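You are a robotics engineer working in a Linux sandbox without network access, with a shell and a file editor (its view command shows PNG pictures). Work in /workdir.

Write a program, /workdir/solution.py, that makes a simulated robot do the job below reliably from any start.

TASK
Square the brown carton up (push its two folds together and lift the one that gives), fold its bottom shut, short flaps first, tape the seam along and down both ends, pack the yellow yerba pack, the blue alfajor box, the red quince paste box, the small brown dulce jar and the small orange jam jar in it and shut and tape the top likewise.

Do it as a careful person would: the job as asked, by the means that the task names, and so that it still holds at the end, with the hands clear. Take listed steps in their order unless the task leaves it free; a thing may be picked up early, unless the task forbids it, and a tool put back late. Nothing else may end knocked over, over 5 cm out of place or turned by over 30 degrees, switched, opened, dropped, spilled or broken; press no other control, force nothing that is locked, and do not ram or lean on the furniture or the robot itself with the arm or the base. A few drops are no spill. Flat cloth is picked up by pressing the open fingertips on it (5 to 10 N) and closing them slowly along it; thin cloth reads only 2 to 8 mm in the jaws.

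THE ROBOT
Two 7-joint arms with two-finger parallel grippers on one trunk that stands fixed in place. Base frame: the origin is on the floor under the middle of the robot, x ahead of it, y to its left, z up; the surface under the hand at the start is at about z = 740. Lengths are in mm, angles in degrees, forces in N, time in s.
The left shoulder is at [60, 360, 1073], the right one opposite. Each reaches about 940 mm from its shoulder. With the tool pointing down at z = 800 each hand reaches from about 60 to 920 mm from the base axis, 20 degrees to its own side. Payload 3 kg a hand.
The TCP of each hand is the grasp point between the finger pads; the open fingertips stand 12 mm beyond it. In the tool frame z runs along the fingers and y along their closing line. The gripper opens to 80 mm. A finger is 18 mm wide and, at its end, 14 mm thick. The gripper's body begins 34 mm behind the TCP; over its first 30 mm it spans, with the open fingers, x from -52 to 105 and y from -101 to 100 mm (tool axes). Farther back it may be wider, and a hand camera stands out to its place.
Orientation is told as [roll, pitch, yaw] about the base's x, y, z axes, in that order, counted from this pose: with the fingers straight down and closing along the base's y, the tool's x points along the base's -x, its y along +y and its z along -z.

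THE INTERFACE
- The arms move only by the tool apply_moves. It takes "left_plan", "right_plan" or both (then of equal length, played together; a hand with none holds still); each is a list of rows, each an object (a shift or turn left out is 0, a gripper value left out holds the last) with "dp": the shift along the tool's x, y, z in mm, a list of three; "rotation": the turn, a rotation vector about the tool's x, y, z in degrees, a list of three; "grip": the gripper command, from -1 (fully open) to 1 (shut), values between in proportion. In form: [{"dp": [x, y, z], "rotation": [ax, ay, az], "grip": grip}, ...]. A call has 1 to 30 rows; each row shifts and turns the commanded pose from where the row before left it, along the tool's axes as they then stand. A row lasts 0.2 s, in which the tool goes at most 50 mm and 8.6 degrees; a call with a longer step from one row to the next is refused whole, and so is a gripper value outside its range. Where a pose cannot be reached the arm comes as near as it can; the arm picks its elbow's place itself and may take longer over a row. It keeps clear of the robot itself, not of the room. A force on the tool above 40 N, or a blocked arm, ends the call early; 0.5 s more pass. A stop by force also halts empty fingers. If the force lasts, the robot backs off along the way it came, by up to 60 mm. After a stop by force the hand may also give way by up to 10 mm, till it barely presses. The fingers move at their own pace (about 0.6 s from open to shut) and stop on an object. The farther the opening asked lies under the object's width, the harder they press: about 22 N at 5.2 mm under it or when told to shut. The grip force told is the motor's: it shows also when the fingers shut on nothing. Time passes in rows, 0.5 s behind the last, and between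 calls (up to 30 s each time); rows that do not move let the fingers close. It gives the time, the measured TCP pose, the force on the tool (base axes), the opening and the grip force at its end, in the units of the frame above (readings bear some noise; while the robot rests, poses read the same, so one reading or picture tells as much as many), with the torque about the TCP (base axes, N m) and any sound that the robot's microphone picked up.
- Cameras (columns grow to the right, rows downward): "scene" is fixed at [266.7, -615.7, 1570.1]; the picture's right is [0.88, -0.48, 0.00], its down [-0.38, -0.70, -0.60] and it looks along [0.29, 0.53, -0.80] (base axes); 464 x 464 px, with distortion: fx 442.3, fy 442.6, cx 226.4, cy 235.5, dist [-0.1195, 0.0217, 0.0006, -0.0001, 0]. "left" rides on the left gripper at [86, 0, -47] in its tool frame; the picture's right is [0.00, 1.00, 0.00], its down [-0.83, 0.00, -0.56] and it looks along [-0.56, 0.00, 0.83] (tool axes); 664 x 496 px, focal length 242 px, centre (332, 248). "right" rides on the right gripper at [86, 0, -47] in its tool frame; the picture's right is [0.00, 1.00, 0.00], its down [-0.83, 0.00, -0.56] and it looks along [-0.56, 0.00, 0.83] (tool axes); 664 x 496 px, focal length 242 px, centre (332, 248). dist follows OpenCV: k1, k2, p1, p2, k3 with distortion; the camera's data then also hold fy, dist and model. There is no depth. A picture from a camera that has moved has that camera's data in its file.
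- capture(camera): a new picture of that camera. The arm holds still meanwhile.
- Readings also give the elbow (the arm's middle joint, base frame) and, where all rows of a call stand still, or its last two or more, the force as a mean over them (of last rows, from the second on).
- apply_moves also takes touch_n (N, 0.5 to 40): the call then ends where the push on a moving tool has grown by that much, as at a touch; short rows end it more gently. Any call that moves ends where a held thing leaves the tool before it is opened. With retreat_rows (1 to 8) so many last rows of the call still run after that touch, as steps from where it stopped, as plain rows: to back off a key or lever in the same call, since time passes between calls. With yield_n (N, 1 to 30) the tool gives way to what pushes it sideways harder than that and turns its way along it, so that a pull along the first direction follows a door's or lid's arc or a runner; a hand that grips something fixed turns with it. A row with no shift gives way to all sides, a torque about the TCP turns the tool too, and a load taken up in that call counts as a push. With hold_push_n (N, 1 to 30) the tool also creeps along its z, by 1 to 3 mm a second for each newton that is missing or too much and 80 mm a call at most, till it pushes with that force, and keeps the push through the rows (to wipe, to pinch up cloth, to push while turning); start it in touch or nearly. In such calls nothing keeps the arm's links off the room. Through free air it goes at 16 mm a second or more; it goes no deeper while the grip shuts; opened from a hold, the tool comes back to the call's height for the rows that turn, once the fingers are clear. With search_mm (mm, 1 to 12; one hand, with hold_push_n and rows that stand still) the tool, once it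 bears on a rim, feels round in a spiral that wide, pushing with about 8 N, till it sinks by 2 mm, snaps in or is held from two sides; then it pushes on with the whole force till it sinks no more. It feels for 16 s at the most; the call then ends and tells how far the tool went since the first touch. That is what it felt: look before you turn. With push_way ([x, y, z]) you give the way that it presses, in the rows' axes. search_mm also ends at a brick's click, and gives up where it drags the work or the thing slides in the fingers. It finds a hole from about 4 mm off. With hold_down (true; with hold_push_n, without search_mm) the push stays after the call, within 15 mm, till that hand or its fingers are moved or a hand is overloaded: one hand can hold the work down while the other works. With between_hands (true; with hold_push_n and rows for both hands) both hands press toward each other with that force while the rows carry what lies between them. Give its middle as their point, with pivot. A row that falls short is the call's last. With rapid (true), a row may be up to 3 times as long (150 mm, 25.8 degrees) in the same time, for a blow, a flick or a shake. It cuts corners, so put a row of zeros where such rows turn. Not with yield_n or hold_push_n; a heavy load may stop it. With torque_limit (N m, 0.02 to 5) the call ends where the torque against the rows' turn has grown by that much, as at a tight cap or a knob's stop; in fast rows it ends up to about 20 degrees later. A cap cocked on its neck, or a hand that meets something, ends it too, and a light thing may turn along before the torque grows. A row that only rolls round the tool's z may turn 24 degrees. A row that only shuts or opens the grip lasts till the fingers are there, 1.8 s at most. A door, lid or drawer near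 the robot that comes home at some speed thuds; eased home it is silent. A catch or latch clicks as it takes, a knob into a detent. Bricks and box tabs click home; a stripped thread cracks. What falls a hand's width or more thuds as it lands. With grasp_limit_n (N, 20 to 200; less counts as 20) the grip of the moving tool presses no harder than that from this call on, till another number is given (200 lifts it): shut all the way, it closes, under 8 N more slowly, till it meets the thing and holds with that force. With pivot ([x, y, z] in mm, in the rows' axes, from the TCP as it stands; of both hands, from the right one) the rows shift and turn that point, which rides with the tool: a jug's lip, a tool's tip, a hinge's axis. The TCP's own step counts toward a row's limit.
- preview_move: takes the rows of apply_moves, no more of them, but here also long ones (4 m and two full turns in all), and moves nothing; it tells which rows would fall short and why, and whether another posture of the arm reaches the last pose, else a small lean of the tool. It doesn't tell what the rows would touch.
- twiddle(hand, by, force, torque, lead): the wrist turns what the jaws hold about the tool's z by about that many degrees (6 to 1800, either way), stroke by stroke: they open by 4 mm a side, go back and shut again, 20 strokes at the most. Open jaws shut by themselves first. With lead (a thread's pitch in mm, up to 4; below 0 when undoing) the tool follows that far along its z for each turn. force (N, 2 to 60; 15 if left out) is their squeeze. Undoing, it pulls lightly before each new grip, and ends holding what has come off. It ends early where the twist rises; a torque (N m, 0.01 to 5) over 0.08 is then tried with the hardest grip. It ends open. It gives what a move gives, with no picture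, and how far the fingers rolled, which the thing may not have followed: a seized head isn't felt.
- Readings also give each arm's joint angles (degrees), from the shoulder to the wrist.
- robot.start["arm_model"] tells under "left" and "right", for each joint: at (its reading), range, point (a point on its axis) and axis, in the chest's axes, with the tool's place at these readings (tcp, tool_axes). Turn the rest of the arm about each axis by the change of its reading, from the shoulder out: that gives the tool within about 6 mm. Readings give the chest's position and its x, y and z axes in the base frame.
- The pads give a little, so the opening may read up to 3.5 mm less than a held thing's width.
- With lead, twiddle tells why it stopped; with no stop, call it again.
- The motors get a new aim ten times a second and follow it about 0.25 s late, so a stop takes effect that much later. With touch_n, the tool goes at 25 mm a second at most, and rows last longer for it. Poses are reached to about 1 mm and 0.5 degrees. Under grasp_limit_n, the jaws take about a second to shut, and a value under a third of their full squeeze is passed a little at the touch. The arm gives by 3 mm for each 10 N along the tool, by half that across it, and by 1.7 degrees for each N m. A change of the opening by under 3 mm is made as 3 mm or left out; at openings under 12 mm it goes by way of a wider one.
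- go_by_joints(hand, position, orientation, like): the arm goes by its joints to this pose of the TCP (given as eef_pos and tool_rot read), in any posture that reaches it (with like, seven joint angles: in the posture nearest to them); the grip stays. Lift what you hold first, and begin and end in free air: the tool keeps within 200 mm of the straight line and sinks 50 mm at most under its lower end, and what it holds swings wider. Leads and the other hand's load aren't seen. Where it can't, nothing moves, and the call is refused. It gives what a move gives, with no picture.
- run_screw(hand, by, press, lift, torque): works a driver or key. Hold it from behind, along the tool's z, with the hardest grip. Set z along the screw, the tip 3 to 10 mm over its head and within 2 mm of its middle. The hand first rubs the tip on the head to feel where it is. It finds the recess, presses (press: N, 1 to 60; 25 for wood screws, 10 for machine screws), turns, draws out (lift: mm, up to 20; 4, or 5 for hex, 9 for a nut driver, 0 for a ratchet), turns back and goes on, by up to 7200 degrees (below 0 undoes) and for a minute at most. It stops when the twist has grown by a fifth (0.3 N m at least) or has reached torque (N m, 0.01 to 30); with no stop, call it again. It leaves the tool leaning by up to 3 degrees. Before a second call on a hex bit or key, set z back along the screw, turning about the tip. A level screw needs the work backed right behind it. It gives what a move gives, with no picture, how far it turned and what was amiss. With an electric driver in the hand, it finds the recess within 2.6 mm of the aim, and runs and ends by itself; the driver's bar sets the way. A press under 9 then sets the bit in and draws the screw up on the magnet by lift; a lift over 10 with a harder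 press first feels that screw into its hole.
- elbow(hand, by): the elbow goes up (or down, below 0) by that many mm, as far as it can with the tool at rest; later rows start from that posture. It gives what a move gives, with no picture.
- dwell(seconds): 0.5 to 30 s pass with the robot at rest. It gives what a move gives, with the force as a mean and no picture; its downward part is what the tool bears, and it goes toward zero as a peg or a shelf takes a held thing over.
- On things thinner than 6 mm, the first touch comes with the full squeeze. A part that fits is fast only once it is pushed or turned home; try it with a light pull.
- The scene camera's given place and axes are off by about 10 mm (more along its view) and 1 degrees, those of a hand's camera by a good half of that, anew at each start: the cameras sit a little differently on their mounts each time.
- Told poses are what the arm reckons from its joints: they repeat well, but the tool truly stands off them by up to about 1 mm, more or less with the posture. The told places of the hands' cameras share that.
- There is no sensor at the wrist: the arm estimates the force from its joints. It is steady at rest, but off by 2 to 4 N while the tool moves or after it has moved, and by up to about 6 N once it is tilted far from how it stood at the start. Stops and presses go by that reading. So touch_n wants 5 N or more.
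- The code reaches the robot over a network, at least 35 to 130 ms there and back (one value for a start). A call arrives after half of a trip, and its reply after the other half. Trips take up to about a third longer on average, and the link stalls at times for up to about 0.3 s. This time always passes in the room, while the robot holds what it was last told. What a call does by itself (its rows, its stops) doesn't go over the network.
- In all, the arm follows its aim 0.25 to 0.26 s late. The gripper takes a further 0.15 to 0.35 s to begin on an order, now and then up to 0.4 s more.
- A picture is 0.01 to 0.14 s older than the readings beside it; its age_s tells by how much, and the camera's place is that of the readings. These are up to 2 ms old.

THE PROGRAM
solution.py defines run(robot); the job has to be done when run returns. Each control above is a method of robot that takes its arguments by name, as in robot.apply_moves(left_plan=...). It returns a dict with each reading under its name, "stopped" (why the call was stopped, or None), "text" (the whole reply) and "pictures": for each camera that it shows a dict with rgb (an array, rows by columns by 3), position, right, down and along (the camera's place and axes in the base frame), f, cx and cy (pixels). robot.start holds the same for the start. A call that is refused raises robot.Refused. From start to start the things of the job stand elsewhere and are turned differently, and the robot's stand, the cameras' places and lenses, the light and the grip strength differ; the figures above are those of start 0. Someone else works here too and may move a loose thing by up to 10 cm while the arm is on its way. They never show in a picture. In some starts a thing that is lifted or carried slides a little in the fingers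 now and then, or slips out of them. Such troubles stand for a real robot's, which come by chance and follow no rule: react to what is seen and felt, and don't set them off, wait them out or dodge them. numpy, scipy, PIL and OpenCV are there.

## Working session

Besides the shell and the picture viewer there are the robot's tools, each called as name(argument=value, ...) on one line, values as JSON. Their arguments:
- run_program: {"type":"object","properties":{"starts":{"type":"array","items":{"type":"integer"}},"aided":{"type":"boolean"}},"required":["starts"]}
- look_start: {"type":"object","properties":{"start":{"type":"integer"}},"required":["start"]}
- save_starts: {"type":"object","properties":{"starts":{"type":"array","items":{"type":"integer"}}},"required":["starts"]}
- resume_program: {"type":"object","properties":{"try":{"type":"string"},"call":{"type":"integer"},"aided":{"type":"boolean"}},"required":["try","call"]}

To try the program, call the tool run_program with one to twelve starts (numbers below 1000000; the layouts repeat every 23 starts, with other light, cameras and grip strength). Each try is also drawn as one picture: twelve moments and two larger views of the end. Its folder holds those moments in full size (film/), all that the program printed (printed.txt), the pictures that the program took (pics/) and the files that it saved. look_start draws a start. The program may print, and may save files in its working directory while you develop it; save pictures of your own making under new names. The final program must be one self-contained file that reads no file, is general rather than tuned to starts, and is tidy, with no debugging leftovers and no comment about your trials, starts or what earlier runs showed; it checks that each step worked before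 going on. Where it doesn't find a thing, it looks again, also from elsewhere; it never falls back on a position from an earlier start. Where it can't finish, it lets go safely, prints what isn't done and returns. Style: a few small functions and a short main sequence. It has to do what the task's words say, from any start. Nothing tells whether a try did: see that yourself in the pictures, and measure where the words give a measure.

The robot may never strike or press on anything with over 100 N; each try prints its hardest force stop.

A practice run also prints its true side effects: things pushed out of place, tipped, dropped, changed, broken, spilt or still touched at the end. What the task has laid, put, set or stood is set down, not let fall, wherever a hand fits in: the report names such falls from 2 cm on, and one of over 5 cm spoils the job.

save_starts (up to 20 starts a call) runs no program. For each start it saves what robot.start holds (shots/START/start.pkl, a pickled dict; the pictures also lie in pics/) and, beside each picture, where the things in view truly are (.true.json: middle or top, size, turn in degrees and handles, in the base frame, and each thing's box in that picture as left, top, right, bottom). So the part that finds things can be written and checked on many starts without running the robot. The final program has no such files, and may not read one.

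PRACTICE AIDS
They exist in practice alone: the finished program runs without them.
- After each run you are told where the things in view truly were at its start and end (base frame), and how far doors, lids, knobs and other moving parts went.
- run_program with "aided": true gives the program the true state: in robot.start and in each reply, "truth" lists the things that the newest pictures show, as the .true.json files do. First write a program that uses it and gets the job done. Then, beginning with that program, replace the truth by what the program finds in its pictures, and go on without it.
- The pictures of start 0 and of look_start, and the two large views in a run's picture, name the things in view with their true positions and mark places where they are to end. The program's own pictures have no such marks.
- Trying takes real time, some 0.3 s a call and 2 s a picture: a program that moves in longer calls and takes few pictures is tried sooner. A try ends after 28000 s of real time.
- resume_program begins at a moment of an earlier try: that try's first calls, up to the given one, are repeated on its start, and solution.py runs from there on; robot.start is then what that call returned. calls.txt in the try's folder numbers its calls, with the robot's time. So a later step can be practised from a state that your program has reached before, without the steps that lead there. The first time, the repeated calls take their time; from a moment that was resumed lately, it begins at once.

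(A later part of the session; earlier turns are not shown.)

run_program(starts=[4019,4001,4023,4018,4020,4006], aided=true)

```text
start 4019: the program ran to its end; ended at 1391 s after 1034 calls; force stops 0; side effects: parcel jam broken; parcel jam was dropped, not set down; small orange jam jar was let fall 6085 cm into its place; picture: runs/112_start4019/film.png
truly, at the start (base frame, mm): brown carton middle [474.0, -175.0, 742.0], turned -94.0 degrees; yellow yerba pack middle [486.0, 148.0, 775.0], turned 109.0 degrees; brown carton inside top [429.0, -172.0, 823.0], turned -94.0 degrees; blue alfajor box middle [399.0, 118.0, 771.0], turned 109.0 degrees; red quince paste box middle [614.0, 192.0, 767.0], turned 109.0 degrees; small brown dulce jar middle [574.0, 123.0, 779.0], turned 109.0 degrees; small orange jam jar middle [540.0, 221.0, 779.0], turned 109.0 degrees; carton leaflet middle [724.0, -236.0, 873.0], turned -89.0 degrees; brown carton front top flap middle [565.0, -181.0, 742.0], turned to 0.0 degrees (shut 90.0, open 0.0); brown carton left top flap middle [564.0, -141.0, 748.0], turned to 0.0 degrees (shut 90.0, open 0.0); brown carton back top flap middle [555.0, -341.0, 751.0], turned to 0.0 degrees (shut 90.0, open 0.0); brown carton left wall middle [476.0, -135.0, 748.0], turned to 2.0 degrees (shut 90.0, open 0.0); brown carton back wall middle [463.0, -335.0, 751.0], turned to 178.0 degrees (shut 90.0, open 0.0); green parts tray middle [499.0, 152.0, 746.0], turned 109.0 degrees; brown carton left bottom flap middle [389.0, -129.0, 748.0], turned to 0.0 degrees (shut 90.0, open 0.0); brown carton front bottom flap middle [383.0, -169.0, 742.0], turned to 0.0 degrees (shut 90.0, open 0.0)
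truly, at the end (base frame, mm): brown carton middle [382.0, -88.0, 792.0], turned 51.0 degrees; yellow yerba pack middle [384.0, -198.0, 777.0], turned -34.0 degrees; brown carton inside top [445.0, -140.0, 748.0], turned 51.0 degrees; blue alfajor box middle [489.0, -55.0, 773.0], turned -34.0 degrees; red quince paste box middle [412.0, -164.0, 770.0], turned -34.0 degrees; small brown dulce jar middle [461.0, -139.0, 777.0], turned -118.0 degrees; brown carton left top flap middle [369.0, -232.0, 880.0], turned to -1.4 degrees (shut 90.0, open 0.0); brown carton back top flap middle [529.0, -200.0, 878.0], turned to -31.0 degrees (shut 90.0, open 0.0); brown carton right top flap middle [525.0, -42.0, 880.0], turned to -1.5 degrees (shut 90.0, open 0.0); brown carton front top flap middle [366.0, -75.0, 878.0], turned to -30.7 degrees (shut 90.0, open 0.0); brown carton left wall middle [370.0, -232.0, 792.0], turned to 87.6 degrees (shut 90.0, open 0.0); brown carton back wall middle [512.0, -187.0, 792.0], turned to 92.4 degrees (shut 90.0, open 0.0); green parts tray middle [499.0, 152.0, 746.0], turned 109.0 degrees; brown carton right wall middle [525.0, -43.0, 792.0], turned to 87.6 degrees (shut 90.0, open 0.0); brown carton left bottom flap middle [394.0, -199.0, 746.0], turned to 89.8 degrees (shut 90.0, open 0.0); carton leaflet middle [724.0, -236.0, 873.0], turned -89.0 degrees
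truly, parts that move: brown carton front top flap turns from 90 (shut) to 0 (open) degrees: 0 at the start, -65.5 to 1.3 on the way, -30.7 at the end; brown carton left top flap turns from 90 (shut) to 0 (open) degrees: 0 at the start, -1.9 to 0 on the way, -1.4 at the end; brown carton back top flap turns from 90 (shut) to 0 (open) degrees: 0 at the start, -66.3 to 1 on the way, -31 at the end; brown carton left wall turns from 90 (shut) to 0 (open) degrees: 2 at the start, 2 to 134 on the way, 87.6 at the end; brown carton back wall turns from 90 (shut) to 0 (open) degrees: 178 at the start, 46 to 178 on the way, 92.4 at the end; brown carton left bottom flap turns from 90 (shut) to 0 (open) degrees: 0 at the start, 0 to 165.2 on the way, 89.8 at the end; brown carton front bottom flap turns from 90 (shut) to 0 (open) degrees: 0 at the start, -0.1 to 90.4 on the way, 90.1 at the end; brown carton back bottom flap turns from 90 (shut) to 0 (open) degrees: 0 at the start, 0 to 90.3 on the way, 90.1 at the end
Trying to pack the dulce jar: stopped in row 6 (left hand): the held thing left the tool; the commanded pose is now the measured one.
Trying to pack the jam jar: dropped on purpose.
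Trying to pack the jam jar: the leaflet is in the way of the jam jar.
Trying to pack the jam jar: the leaflet is in the way of the jam jar.
Trying to pack the jam jar: the leaflet is in the way of the jam jar.
Trying to pack the jam jar: the leaflet is in the way of the jam jar.
Trying to pack the jam jar: the leaflet is in the way of the jam jar.
Trying to pack the jam jar: the leaflet is in the way of the jam jar.
failed at pack the jam jar 1031 Trouble('gave up')

start 4001: the program ran to its end; ended at 860 s after 541 calls; force stops 0; side effects: none; picture: runs/112_start4001/film.png
truly, at the start (base frame, mm): brown carton middle [581.0, -251.0, 742.0], turned -84.0 degrees; yellow yerba pack middle [772.0, 74.0, 775.0], turned -99.0 degrees; brown carton inside top [537.0, -256.0, 823.0], turned -84.0 degrees; blue alfajor box middle [862.0, 59.0, 771.0], turned -99.0 degrees; red quince paste box middle [638.0, 96.0, 767.0], turned -99.0 degrees; small brown dulce jar middle [706.0, 138.0, 779.0], turned -99.0 degrees; small orange jam jar middle [689.0, 35.0, 779.0], turned -99.0 degrees; brown carton left bottom flap middle [490.0, -220.0, 748.0], turned to 0.0 degrees (shut 90.0, open 0.0); green parts tray middle [759.0, 76.0, 746.0], turned -99.0 degrees; brown carton front bottom flap middle [490.0, -261.0, 742.0], turned to 0.0 degrees (shut 90.0, open 0.0); brown carton left wall middle [577.0, -211.0, 748.0], turned to 2.0 degrees (shut 90.0, open 0.0); brown carton back bottom flap middle [506.0, -420.0, 751.0], turned to 0.0 degrees (shut 90.0, open 0.0); brown carton left top flap middle [664.0, -203.0, 748.0], turned to 0.0 degrees (shut 90.0, open 0.0); brown carton back wall middle [597.0, -410.0, 751.0], turned to 178.0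 degrees (shut 90.0, open 0.0); brown carton front top flap middle [672.0, -242.0, 742.0], turned to 0.0 degrees (shut 90.0, open 0.0); brown carton back top flap middle [688.0, -401.0, 751.0], turned to 0.0 degrees (shut 90.0, open 0.0)
truly, at the end (base frame, mm): brown carton middle [515.0, -116.0, 792.0], turned 29.0 degrees; yellow yerba pack middle [479.0, -223.0, 777.0], turned 124.0 degrees; blue alfajor box middle [636.0, -144.0, 773.0], turned -60.0 degrees; red quince paste box middle [515.0, -197.0, 769.0], turned 123.0 degrees; small brown dulce jar middle [578.0, -191.0, 777.0], turned -24.0 degrees; small orange jam jar middle [547.0, -140.0, 777.0], turned 20.0 degrees; brown carton front top flap middle [505.0, -99.0, 878.0], turned to -30.0 degrees (shut 90.0, open 0.0); brown carton back top flap middle [610.0, -275.0, 878.0], turned to -30.8 degrees (shut 90.0, open 0.0); brown carton right top flap middle [665.0, -127.0, 880.0], turned to -1.5 degrees (shut 90.0, open 0.0); brown carton left top flap middle [450.0, -246.0, 880.0], turned to -0.4 degrees (shut 90.0, open 0.0); brown carton back wall middle [600.0, -256.0, 792.0], turned to 92.4 degrees (shut 90.0, open 0.0); brown carton right wall middle [664.0, -127.0, 792.0], turned to 87.6 degrees (shut 90.0, open 0.0); brown carton left wall middle [451.0, -246.0, 792.0], turned to 87.6 degrees (shut 90.0, open 0.0); brown carton front bottom flap middle [534.0, -152.0, 742.0], turned to 90.0 degrees (shut 90.0, open 0.0); brown carton back bottom flap middle [580.0, -221.0, 742.0], turned to 90.0 degrees (shut 90.0, open 0.0); brown carton right bottom flap middle [629.0, -148.0, 745.0], turned to 89.7 degrees (shut 90.0, open 0.0)
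truly, parts that move: brown carton left bottom flap turns from 90 (shut) to 0 (open) degrees: 0 at the start, 0 to 164.7 on the way, 89.7 at the end; brown carton front bottom flap turns from 90 (shut) to 0 (open) degrees: 0 at the start, -0.2 to 90.2 on the way, 90 at the end; brown carton left wall turns from 90 (shut) to 0 (open) degrees: 2 at the start, 2 to 134.2 on the way, 87.6 at the end; brown carton back bottom flap turns from 90 (shut) to 0 (open) degrees: 0 at the start, 0 to 90 on the way, 90 at the end; brown carton left top flap turns from 90 (shut) to 0 (open) degrees: 0 at the start, -0.4 to 0 on the way, -0.4 at the end; brown carton back wall turns from 90 (shut) to 0 (open) degrees: 178 at the start, 45.8 to 178 on the way, 92.4 at the end; brown carton front top flap turns from 90 (shut) to 0 (open) degrees: 0 at the start, -64 to 2.4 on the way, -30 at the end; brown carton back top flap turns from 90 (shut) to 0 (open) degrees: 0 at the start, -66.4 to 1.1 on the way, -30.8 at the end
all done 541 873

start 4023: the program ran to its end; ended at 915 s after 518 calls; force stops 0; side effects: none; picture: runs/112_start4023/film.png
truly, at the start (base frame, mm): brown carton middle [669.0, -41.0, 742.0], turned -96.0 degrees; yellow yerba pack middle [826.0, 294.0, 775.0], turned 8.0 degrees; brown carton inside top [625.0, -37.0, 823.0], turned -96.0 degrees; blue alfajor box middle [813.0, 385.0, 771.0], turned 8.0 degrees; red quince paste box middle [846.0, 160.0, 767.0], turned 8.0 degrees; small brown dulce jar middle [786.0, 212.0, 779.0], turned 8.0 degrees; small orange jam jar middle [888.0, 227.0, 779.0], turned 8.0 degrees; brown carton back bottom flap middle [563.0, -191.0, 751.0], turned to 0.0 degrees (shut 90.0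, open 0.0); brown carton back wall middle [654.0, -200.0, 751.0], turned to 178.0 degrees (shut 90.0, open 0.0); brown carton front bottom flap middle [578.0, -32.0, 742.0], turned to 0.0 degrees (shut 90.0, open 0.0); brown carton back top flap middle [745.0, -209.0, 751.0], turned to 0.0 degrees (shut 90.0, open 0.0); brown carton left bottom flap middle [586.0, 7.0, 748.0], turned to 0.0 degrees (shut 90.0, open 0.0); brown carton left wall middle [673.0, -1.0, 748.0], turned to 2.0 degrees (shut 90.0, open 0.0); brown carton front top flap middle [760.0, -50.0, 742.0], turned to 0.0 degrees (shut 90.0, open 0.0); brown carton left top flap middle [760.0, -9.0, 748.0], turned to 0.0 degrees (shut 90.0, open 0.0)
truly, at the end (base frame, mm): brown carton middle [551.0, -103.0, 792.0], turned 24.0 degrees; yellow yerba pack middle [498.0, -205.0, 777.0], turned -64.0 degrees; brown carton inside top [584.0, -178.0, 748.0], turned 24.0 degrees; blue alfajor box middle [658.0, -124.0, 773.0], turned -58.0 degrees; red quince paste box middle [537.0, -187.0, 770.0], turned -64.0 degrees; small brown dulce jar middle [600.0, -184.0, 777.0], turned 64.0 degrees; small orange jam jar middle [576.0, -130.0, 777.0], turned 122.0 degrees; brown carton front top flap middle [543.0, -84.0, 878.0], turned to -30.1 degrees (shut 90.0, open 0.0); brown carton back top flap middle [631.0, -270.0, 878.0], turned to -31.5 degrees (shut 90.0, open 0.0); brown carton left top flap middle [474.0, -226.0, 880.0], turned to -1.4 degrees (shut 90.0, open 0.0); brown carton right top flap middle [699.0, -127.0, 880.0], turned to -0.7 degrees (shut 90.0, open 0.0); brown carton back wall middle [623.0, -250.0, 792.0], turned to 92.4 degrees (shut 90.0, open 0.0); brown carton left wall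 middle [475.0, -226.0, 792.0], turned to 87.6 degrees (shut 90.0, open 0.0); brown carton right wall middle [698.0, -128.0, 792.0], turned to 87.6 degrees (shut 90.0, open 0.0); brown carton front bottom flap middle [567.0, -140.0, 742.0], turned to 90.1 degrees (shut 90.0, open 0.0); brown carton back bottom flap middle [606.0, -213.0, 742.0], turned to 90.0 degrees (shut 90.0, open 0.0)
truly, parts that move: brown carton back bottom flap turns from 90 (shut) to 0 (open) degrees: 0 at the start, 0 to 90.2 on the way, 90 at the end; brown carton back wall turns from 90 (shut) to 0 (open) degrees: 178 at the start, 45.9 to 178 on the way, 92.4 at the end; brown carton front bottom flap turns from 90 (shut) to 0 (open) degrees: 0 at the start, 0 to 90.3 on the way, 90.1 at the end; brown carton back top flap turns from 90 (shut) to 0 (open) degrees: 0 at the start, -66.9 to 1.1 on the way, -31.5 at the end; brown carton left bottom flap turns from 90 (shut) to 0 (open) degrees: 0 at the start, 0 to 164.4 on the way, 89.8 at the end; brown carton left wall turns from 90 (shut) to 0 (open) degrees: 2 at the start, 2 to 134.1 on the way, 87.6 at the end; brown carton front top flap turns from 90 (shut) to 0 (open) degrees: 0 at the start, -63.9 to 1.1 on the way, -30.1 at the end; brown carton left top flap turns from 90 (shut) to 0 (open) degrees: 0 at the start, -1.9 to 0 on the way, -1.4 at the end
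all done 518 977

start 4018: the program ran to its end; ended at 873 s after 554 calls; force stops 0; side effects: none; picture: runs/112_start4018/film.png
truly, at the start (base frame, mm): brown carton middle [663.0, -274.0, 742.0], turned -64.0 degrees; yellow yerba pack middle [664.0, 43.0, 775.0], turned 180.0 degrees; brown carton inside top [623.0, -293.0, 823.0], turned -64.0 degrees; blue alfajor box middle [664.0, -49.0, 771.0], turned 180.0 degrees; red quince paste box middle [664.0, 178.0, 767.0], turned 180.0 degrees; small brown dulce jar middle [716.0, 118.0, 779.0], turned 180.0 degrees; small orange jam jar middle [612.0, 118.0, 779.0], turned 180.0 degrees; brown carton left bottom flap middle [567.0, -276.0, 748.0], turned to 0.0 degrees (shut 90.0, open 0.0); brown carton front bottom flap middle [581.0, -314.0, 742.0], turned to 0.0 degrees (shut 90.0, open 0.0); brown carton left wall middle [646.0, -238.0, 748.0], turned to 2.0 degrees (shut 90.0, open 0.0); green parts tray middle [664.0, 56.0, 746.0], turned 180.0 degrees; brown carton back bottom flap middle [651.0, -458.0, 751.0], turned to 0.0 degrees (shut 90.0, open 0.0); brown carton back wall middle [733.0, -418.0, 751.0], turned to 178.0 degrees (shut 90.0, open 0.0); brown carton left top flap middle [724.0, -200.0, 748.0], turned to 0.0 degrees (shut 90.0, open 0.0); brown carton front top flap middle [745.0, -234.0, 742.0], turned to 0.0 degrees (shut 90.0, open 0.0); brown carton back top flap middle [815.0, -378.0, 751.0], turned to 0.0 degrees (shut 90.0, open 0.0)
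truly, at the end (base frame, mm): brown carton middle [503.0, -170.0, 792.0], turned 27.0 degrees; yellow yerba pack middle [462.0, -274.0, 777.0], turned -57.0 degrees; brown carton inside top [540.0, -243.0, 748.0], turned 27.0 degrees; blue alfajor box middle [626.0, -206.0, 773.0], turned -65.0 degrees; red quince paste box middle [501.0, -253.0, 770.0], turned -56.0 degrees; small brown dulce jar middle [564.0, -248.0, 777.0], turned -84.0 degrees; small orange jam jar middle [534.0, -194.0, 777.0], turned -63.0 degrees; brown carton front top flap middle [494.0, -152.0, 878.0], turned to -30.2 degrees (shut 90.0, open 0.0); brown carton back top flap middle [593.0, -332.0, 878.0], turned to -31.2 degrees (shut 90.0, open 0.0); brown carton right top flap middle [652.0, -186.0, 880.0], turned to -1.4 degrees (shut 90.0, open 0.0); brown carton left top flap middle [435.0, -297.0, 880.0], turned to -0.1 degrees (shut 90.0, open 0.0); brown carton back wall middle [583.0, -313.0, 792.0], turned to 92.4 degrees (shut 90.0, open 0.0); brown carton right wall middle [652.0, -186.0, 792.0], turned to 87.6 degrees (shut 90.0, open 0.0); brown carton left wall middle [435.0, -297.0, 792.0], turned to 87.6 degrees (shut 90.0, open 0.0); brown carton front bottom flap middle [522.0, -207.0, 742.0], turned to 90.1 degrees (shut 90.0, open 0.0); brown carton back bottom flap middle [565.0, -277.0, 742.0], turned to 90.1 degrees (shut 90.0, open 0.0)
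truly, parts that move: brown carton left bottom flap turns from 90 (shut) to 0 (open) degrees: 0 at the start, 0 to 164.5 on the way, 89.8 at the end; brown carton front bottom flap turns from 90 (shut) to 0 (open) degrees: 0 at the start, -0.2 to 90.3 on the way, 90.1 at the end; brown carton left wall turns from 90 (shut) to 0 (open) degrees: 2 at the start, 2 to 134.2 on the way, 87.6 at the end; brown carton back bottom flap turns from 90 (shut) to 0 (open) degrees: 0 at the start, 0 to 90.3 on the way, 90.1 at the end; brown carton back wall turns from 90 (shut) to 0 (open) degrees: 178 at the start, 45.8 to 178 on the way, 92.4 at the end; brown carton left top flap turns from 90 (shut) to 0 (open) degrees: 0 at the start, -0.1 to 0 on the way, -0.1 at the end; brown carton front top flap turns from 90 (shut) to 0 (open) degrees: 0 at the start, -64.6 to 1.8 on the way, -30.2 at the end; brown carton back top flap turns from 90 (shut) to 0 (open) degrees: 0 at the start, -66.5 to 0.8 on the way, -31.2 at the end
all done 554 860

start 4020: the program ran to its end; ended at 1034 s after 651 calls; force stops 0; side effects: none; picture: runs/112_start4020/film.png
truly, at the start (base frame, mm): brown carton middle [564.0, -245.0, 742.0], turned -81.0 degrees; yellow yerba pack middle [733.0, 24.0, 775.0], turned 90.0 degrees; brown carton inside top [519.0, -252.0, 823.0], turned -81.0 degrees; blue alfajor box middle [641.0, 24.0, 771.0], turned 90.0 degrees; red quince paste box middle [868.0, 23.0, 767.0], turned 90.0 degrees; small brown dulce jar middle [808.0, -28.0, 779.0], turned 90.0 degrees; small orange jam jar middle [808.0, 76.0, 779.0], turned 90.0 degrees; brown carton front bottom flap middle [473.0, -259.0, 742.0], turned to 0.0 degrees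 (shut 90.0, open 0.0); brown carton back bottom flap middle [498.0, -417.0, 751.0], turned to 0.0 degrees (shut 90.0, open 0.0); brown carton left bottom flap middle [471.0, -219.0, 748.0], turned to 0.0 degrees (shut 90.0, open 0.0); brown carton back wall middle [588.0, -403.0, 751.0], turned to 178.0 degrees (shut 90.0, open 0.0); brown carton left wall middle [557.0, -205.0, 748.0], turned to 2.0 degrees (shut 90.0, open 0.0); green parts tray middle [746.0, 24.0, 746.0], turned 90.0 degrees; brown carton front top flap middle [654.0, -231.0, 742.0], turned to 0.0 degrees (shut 90.0, open 0.0); brown carton left top flap middle [644.0, -192.0, 748.0], turned to 0.0 degrees (shut 90.0, open 0.0); brown carton back top flap middle [678.0, -389.0, 751.0], turned to 0.0 degrees (shut 90.0, open 0.0)
truly, at the end (base frame, mm): brown carton middle [494.0, -175.0, 792.0], turned 29.0 degrees; yellow yerba pack middle [457.0, -284.0, 777.0], turned -54.0 degrees; brown carton inside top [534.0, -246.0, 748.0], turned 29.0 degrees; blue alfajor box middle [619.0, -210.0, 773.0], turned -65.0 degrees; red quince paste box middle [494.0, -261.0, 770.0], turned 126.0 degrees; small brown dulce jar middle [555.0, -249.0, 777.0], turned -173.0 degrees; small orange jam jar middle [525.0, -198.0, 777.0], turned -159.0 degrees; brown carton front top flap middle [484.0, -157.0, 878.0], turned to -30.5 degrees (shut 90.0, open 0.0); brown carton back top flap middle [590.0, -333.0, 878.0], turned to -31.5 degrees (shut 90.0, open 0.0); brown carton right top flap middle [643.0, -184.0, 880.0], turned to -0.3 degrees (shut 90.0, open 0.0); brown carton left top flap middle [431.0, -304.0, 880.0], turned to -0.3 degrees (shut 90.0, open 0.0); brown carton back wall middle [580.0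, -314.0, 792.0], turned to 92.4 degrees (shut 90.0, open 0.0); brown carton right wall middle [643.0, -185.0, 792.0], turned to 87.6 degrees (shut 90.0, open 0.0); brown carton left wall middle [431.0, -304.0, 792.0], turned to 87.6 degrees (shut 90.0, open 0.0); brown carton front bottom flap middle [514.0, -210.0, 742.0], turned to 90.1 degrees (shut 90.0, open 0.0); brown carton back bottom flap middle [560.0, -279.0, 742.0], turned to 90.1 degrees (shut 90.0, open 0.0)
truly, parts that move: brown carton front bottom flap turns from 90 (shut) to 0 (open) degrees: 0 at the start, -0.1 to 90.3 on the way, 90.1 at the end; brown carton back bottom flap turns from 90 (shut) to 0 (open) degrees: 0 at the start, 0 to 90.3 on the way, 90.1 at the end; brown carton left bottom flap turns from 90 (shut) to 0 (open) degrees: 0 at the start, 0 to 165.3 on the way, 89.8 at the end; brown carton back wall turns from 90 (shut) to 0 (open) degrees: 178 at the start, 45.7 to 178 on the way, 92.4 at the end; brown carton left wall turns from 90 (shut) to 0 (open) degrees: 2 at the start, 2 to 134.3 on the way, 87.6 at the end; brown carton front top flap turns from 90 (shut) to 0 (open) degrees: 0 at the start, -64.8 to 1.8 on the way, -30.5 at the end; brown carton left top flap turns from 90 (shut) to 0 (open) degrees: 0 at the start, -0.3 to 0 on the way, -0.3 at the end; brown carton back top flap turns from 90 (shut) to 0 (open) degrees: 0 at the start, -66.7 to 0.7 on the way, -31.5 at the end
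Trying to pack the quince box: stopped in row 11 (left hand): the force on the tool changed by as much as was asked; the commanded pose now lies on the row's line, as far along as the tool got.
all done 651 975

start 4006: the program ran to its end; ended at 1371 s after 907 calls; force stops 0; side effects: none; picture: runs/112_start4006/film.png
truly, at the start (base frame, mm): brown carton middle [619.0, -287.0, 742.0], turned -66.0 degrees; yellow yerba pack middle [812.0, 95.0, 775.0], turned 155.0 degrees; brown carton inside top [578.0, -305.0, 823.0], turned -66.0 degrees; blue alfajor box middle [773.0, 12.0, 771.0], turned 155.0 degrees; red quince paste box middle [869.0, 218.0, 767.0], turned 155.0 degrees; small brown dulce jar middle [891.0, 141.0, 779.0], turned 155.0 degrees; small orange jam jar middle [796.0, 185.0, 779.0], turned 155.0 degrees; brown carton front bottom flap middle [536.0, -324.0, 742.0], turned to 0.0 degrees (shut 90.0, open 0.0); brown carton left bottom flap middle [523.0, -285.0, 748.0], turned to 0.0 degrees (shut 90.0, open 0.0); brown carton back bottom flap middle [600.0, -470.0, 751.0], turned to 0.0 degrees (shut 90.0, open 0.0); brown carton left wall middle [603.0, -250.0, 748.0], turned to 2.0 degrees (shut 90.0, open 0.0); brown carton back wall middle [683.0, -434.0, 751.0], turned to 178.0 degrees (shut 90.0, open 0.0); brown carton left top flap middle [683.0, -215.0, 748.0], turned to 0.0 degrees (shut 90.0, open 0.0); brown carton front top flap middle [703.0, -251.0, 742.0], turned to 0.0 degrees (shut 90.0, open 0.0); brown carton back top flap middle [767.0, -397.0, 751.0], turned to 0.0 degrees (shut 90.0, open 0.0); green parts tray middle [817.0, 107.0, 746.0], turned 155.0 degrees
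truly, at the end (base frame, mm): brown carton middle [555.0, -103.0, 792.0], turned 23.0 degrees; yellow yerba pack middle [506.0, -208.0, 777.0], turned 119.0 degrees; blue alfajor box middle [664.0, -139.0, 773.0], turned 114.0 degrees; red quince paste box middle [546.0, -188.0, 770.0], turned 120.0 degrees; small brown dulce jar middle [605.0, -186.0, 777.0], turned 156.0 degrees; small orange jam jar middle [581.0, -128.0, 777.0], turned -95.0 degrees; brown carton front top flap middle [547.0, -84.0, 878.0], turned to -30.6 degrees (shut 90.0, open 0.0); brown carton back top flap middle [633.0, -270.0, 878.0], turned to -31.2 degrees (shut 90.0, open 0.0); brown carton left top flap middle [477.0, -225.0, 880.0], turned to -1.4 degrees (shut 90.0, open 0.0); brown carton right top flap middle [702.0, -129.0, 880.0], turned to -0.0 degrees (shut 90.0, open 0.0); brown carton back wall middle [625.0, -251.0, 792.0], turned to 92.4 degrees (shut 90.0, open 0.0); brown carton left wall middle [478.0, -225.0, 792.0], turned to 87.6 degrees (shut 90.0, open 0.0); brown carton right wall middle [702.0, -129.0, 792.0], turned to 87.6 degrees (shut 90.0, open 0.0); brown carton front bottom flap middle [571.0, -140.0, 742.0], turned to 90.1 degrees (shut 90.0, open 0.0); brown carton back bottom flap middle [609.0, -213.0, 742.0], turned to 90.1 degrees (shut 90.0, open 0.0); brown carton left bottom flap middle [514.0, -207.0, 745.0], turned to 89.8 degrees (shut 90.0, open 0.0)
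truly, parts that move: brown carton front bottom flap turns from 90 (shut) to 0 (open) degrees: 0 at the start, 0 to 90.3 on the way, 90.1 at the end; brown carton left bottom flap turns from 90 (shut) to 0 (open) degrees: 0 at the start, 0 to 164.9 on the way, 89.8 at the end; brown carton back bottom flap turns from 90 (shut) to 0 (open) degrees: 0 at the start, 0 to 90.2 on the way, 90.1 at the end; brown carton left wall turns from 90 (shut) to 0 (open) degrees: 2 at the start, 2 to 134.2 on the way, 87.6 at the end; brown carton back wall turns from 90 (shut) to 0 (open) degrees: 178 at the start, 45.8 to 178 on the way, 92.4 at the end; brown carton left top flap turns from 90 (shut) to 0 (open) degrees: 0 at the start, -1.6 to 0 on the way, -1.4 at the end; brown carton front top flap turns from 90 (shut) to 0 (open) degrees: 0 at the start, -64.9 to 1.4 on the way, -30.6 at the end; brown carton back top flap turns from 90 (shut) to 0 (open) degrees: 0 at the start, -66.4 to 1 on the way, -31.2 at the end
Trying to pack the alfajor box: stopped in row 4 (left hand): the held thing left the tool; the commanded pose is now the measured one.
Trying to pack the alfajor box: stopped in row 6 (left hand): the held thing left the tool; the commanded pose is now the measured one.
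Trying to pack the alfajor box: stopped in row 5 (left hand): the held thing left the tool; the commanded pose is now the measured one.
Trying to pack the alfajor box: stopped in row 5 (left hand): the held thing left the tool; the commanded pose is now the measured one.
all done 907 1325
```

```bash
cd /workdir; for d in runs/112_*; do echo == $d; grep -E '^(LIFT|ALF|Q|ID|RETRY)' $d/log.txt | cut -c1-200; done
```

```text
== runs/112_start4001
LIFT yerba pack [-20.  10. 110.] from [-0. 13.]
LIFT alfajor box [-20.  10. 110.] from [-1. 19.]
ALF [86. -2. 33.] 1
LIFT quince box [-20.  10. 110.] from [   0. -123.]
LIFT dulce jar [ 33. -51. 110.] from [-54. -66.]
LIFT jam jar [ 50.  52. 110.] from [ 53. -63.]
== runs/112_start4006
LIFT yerba pack [-20.  10. 110.] from [  1. -14.]
LIFT alfajor box [-20.  10. 110.] from [  -0. -106.]
RETRY 433 stopped in row 4 (left hand): the held thing left the tool; the commanded pose is now the measured one
Q alfajor box [0.94, 0.94]
ID 0 [771.  11. -25.]
LIFT alfajor box [-20.  10. 110.] from [  -0. -108.]
RETRY 514 stopped in row 6 (left hand): the held thing left the tool; the commanded pose is now the measured one
Q alfajor box [0.97, 0.97]
ID 0 [760.  14. -25.]
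LIFT alfajor box [-20.  10. 110.] from [ -11. -109.]
RETRY 596 stopped in row 5 (left hand): the held thing left the tool; the commanded pose is now the measured one
Q alfajor box [0.98, 0.98]
ID 0 [752.  16. -25.]
LIFT alfajor box [-20.  10. 110.] from [ -20. -110.]
RETRY 678 stopped in row 5 (left hand): the held thing left the tool; the commanded pose is now the measured one
Q alfajor box [0.98, 0.98]
ID 0 [748.  18. -24.]
LIFT alfajor box [-20.  10. 110.] from [ -24. -110.]
ALF [85.  5. 33.] 1
LIFT quince box [-20.  10. 110.] from [  0. 121.]
LIFT jam jar [  3. -67. 110.] from [-54.  61.]
LIFT dulce jar [-20.  10. 110.] from [12.  4.]
LIFT jam jar [ 70.  73. 110.] from [-55. -95.]
== runs/112_start4018
LIFT yerba pack [-20.  10. 110.] from [ -1. -14.]
LIFT alfajor box [-20.  10. 110.] from [  -1. -106.]
ALF [87. -6. 33.] -2
LIFT quince box [-20.  10. 110.] from [ -1. 121.]
LIFT dulce jar [-72. -51. 110.] from [52. 61.]
LIFT jam jar [ 33. -51. 110.] from [-53.  61.]
== runs/112_start4019
LIFT yerba pack [-20.  10. 110.] from [ -0. -13.]
LIFT alfajor box [-20.  10. 110.] from [   0. -105.]
ALF [87. 18. 33.] 5
LIFT quince box [-20.  10. 110.] from [ -0. 123.]
LIFT dulce jar [-96.  40. 110.] from [53. 62.]
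RETRY 490 stopped in row 6 (left hand): the held thing left the tool; the commanded pose is now the measured one
Q dulce jar [0.96, 0.29]
ID 0 [545. 130.   0.]
LIFT dulce jar [-68.  33. 110.] from [38. 38.]
LIFT jam jar [-61. -58. 110.] from [-52.  62.]
RETRY 600 dropped on purpose
Q jam jar [-0.33, 0.37]
ID 1 [757. -38.  -0.]
RETRY 671 the leaflet is in the way of the jam jar
Q jam jar [-0.24, 0.5]
ID 1 [758. -38.  -0.]
RETRY 743 the leaflet is in the way of the jam jar
Q jam jar [-0.25, 0.52]
ID 1 [758. -38.  -1.]
RETRY 815 the leaflet is in the way of the jam jar
Q jam jar [-0.24, 0.5]
ID 1 [757. -38.  -0.]
RETRY 887 the leaflet is in the way of the jam jar
Q jam jar [-0.24, 0.5]
ID 1 [757. -38.  -0.]
RETRY 959 the leaflet is in the way of the jam jar
Q jam jar [-0.24, 0.51]
ID 1 [758. -38.  -1.]
RETRY 1031 the leaflet is in the way of the jam jar
== runs/112_start4020
LIFT yerba pack [-20.  10. 110.] from [-1. 14.]
LIFT alfajor box [-20.  10. 110.] from [ -1. 107.]
ALF [ 88. -11.  33.] -5
LIFT jam jar [-81. -41. 110.] from [ 51. -61.]
LIFT dulce jar [-81.  63. 110.] from [-53. -59.]
RETRY 467 stopped in row 11 (left hand): the force on the tool changed by as much as was asked; the commanded pose now lies on the row's line, as far along as the tool got
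Q quince box [0.84, 0.61]
ID 0 [865.  23.  89.]
LIFT quince box [-20.  10. 110.] from [  1. -26.]
LIFT dulce jar [ 48.  44. 110.] from [-34.  68.]
LIFT jam jar [105. -57. 110.] from [ 67. 126.]
== runs/112_start4023
LIFT yerba pack [-20.  10. 110.] from [ 4. 11.]
LIFT alfajor box [-20.  10. 110.] from [  3. 103.]
ALF [90. 17. 33.] 7
LIFT quince box [-20.  10. 110.] from [   3. -125.]
LIFT dulce jar [ 23.  80. 110.] from [-54. -65.]
LIFT jam jar [-79.  65. 110.] from [ 50. -62.]
```

```bash
cd /workdir; grep -n -B28 -A6 'RETRY 467' runs/112_start4020/log.txt | cut -c1-230; ls runs | tail -32; cat runs/11[01]_start4020/printed.txt
```

```text
461-  442 go_by left [0,0,0] [1,-3,1] 69.4 80.0 
462-  443 go_by left [0,0,0] [1,-2,2] 69.4 80.0 
463-  444 apply [26,55,3,67,-7,40,-168] l [0,0,0] [1,-2,2] 69.4 80.0 
464-F 445 dulce jar [806. -30.   0.]  [0.84] err [1.6 1.7] 0.0 
465-LIFT dulce jar [-81.  63. 110.] from [-53. -59.]
466-  446 apply [26,69,3,52,-8,41,-168] l [0,1,0] [1,-2,2] 69.4 80.0 
467-  447 apply [26,69,3,52,-8,41,-168] l [0,2,4] [1,-2,2] 47.8 80.0 
468-  448 apply [23,36,4,96,-7,31,-169] l [0,0,-2] [1,-2,1] 47.8 80.0 
469-H dulce jar (15, 18, -1) 47.8
470-  449 apply [27,30,3,105,-10,28,-163] l [0,0,-2] [0,-3,1] 47.8 80.0 
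471-  450 apply [28,43,1,98,-10,22,-162] l [0,0,-2] [1,-1,2] 47.8 80.0 
472-  451 apply [28,45,1,97,-10,20,-162] l [0,1,0] [2,-1,3] 47.8 80.0 stopped in row 8 (left hand): the force on the tool changed by as much as was asked; the commanded pose now lies on the row's line, as far along as th
473-  452 apply [28,45,1,97,-11,20,-162] l [0,1,0] [2,-1,3] 57.8 80.0 
474-  453 apply [28,45,1,97,-11,20,-162] l [0,1,0] [2,-1,3] 47.6 80.0 
475-  454 apply [28,45,1,97,-11,20,-162] l [0,1,0] [2,-1,3] 57.6 80.0 
476-  455 apply [26,30,4,105,-11,27,-162] l [-1,1,0] [2,-1,2] 57.6 80.0 
477-  456 apply [26,30,4,105,-11,27,-162] l [-1,1,0] [2,-1,2] 57.6 80.0 
478-  457 go_by left [0,0,1] [0,0,3] 57.6 80.0 
479-  458 go_by left [-1,0,1] [1,-1,2] 57.6 80.0 
480-  459 go_by left [0,0,0] [2,-2,1] 57.6 80.0 
481-  460 go_by left [0,1,0] [1,-2,2] 57.6 80.0 
482-  461 go_by left [0,1,1] [0,-2,2] 57.6 80.0 
483-  462 go_by left [0,0,1] [-1,-1,0] 57.6 80.0 
484-  463 go_by left [0,1,0] [-1,-2,1] 57.6 80.0 
485-  464 go_by left [1,1,-1] [0,-2,0] 57.6 80.0 
486-  465 apply [24,58,-2,74,5,15,105] l [1,1,-1] [0,-2,0] 57.6 80.0 
487-F 466 quince box [866.  23.  89.]  [0.91] err [ 0.4 -1.8] 0.8 
488-  467 apply [25,78,-4,46,9,24,105] l [0,0,2] [1,-1,1] 57.6 80.0 stopped in row 11 (left hand): the force on the tool changed by as much as was asked; the commanded pose now lies on the row's line, as far along as t
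489:RETRY 467 stopped in row 11 (left hand): the force on the tool changed by as much as was asked; the commanded pose now lies on the row's line, as far along as the tool got
490-  468 dwell  [2,1,4] [1,-1,1] 57.2 80.0 
491-  469 apply [25,78,-4,47,8,23,104] l [1,0,5] [1,-2,1] 66.6 80.0 
492-  470 apply [26,71,-4,58,9,20,104] l [0,2,1] [1,-2,1] 67.2 80.0 
493-  471 apply [-14,-21,-4,143,16,58,-96] r [0,2,1] [1,-2,1] 67.2 80.0 
494-  472 apply [-14,-22,-5,141,15,62,-96] r [0,2,1] [1,-2,1] 67.2 80.0 
495-  473 apply [27,50,-7,65,9,33,104] l [0,1,-1] [1,-1,1] 67.2 80.0 
109_start3002
109_start3010
109_start3014
110_start4001
110_start4002
110_start4003
110_start4004
110_start4005
110_start4006
110_start4007
110_start4008
110_start4009
110_start4010
110_start4011
110_start4012
111_start4013
111_start4014
111_start4015
111_start4016
111_start4017
111_start4018
111_start4019
111_start4020
111_start4021
111_start4022
111_start4023
112_start4001
112_start4006
112_start4018
112_start4019
112_start4020
112_start4023
The carton is packed and taped.
```

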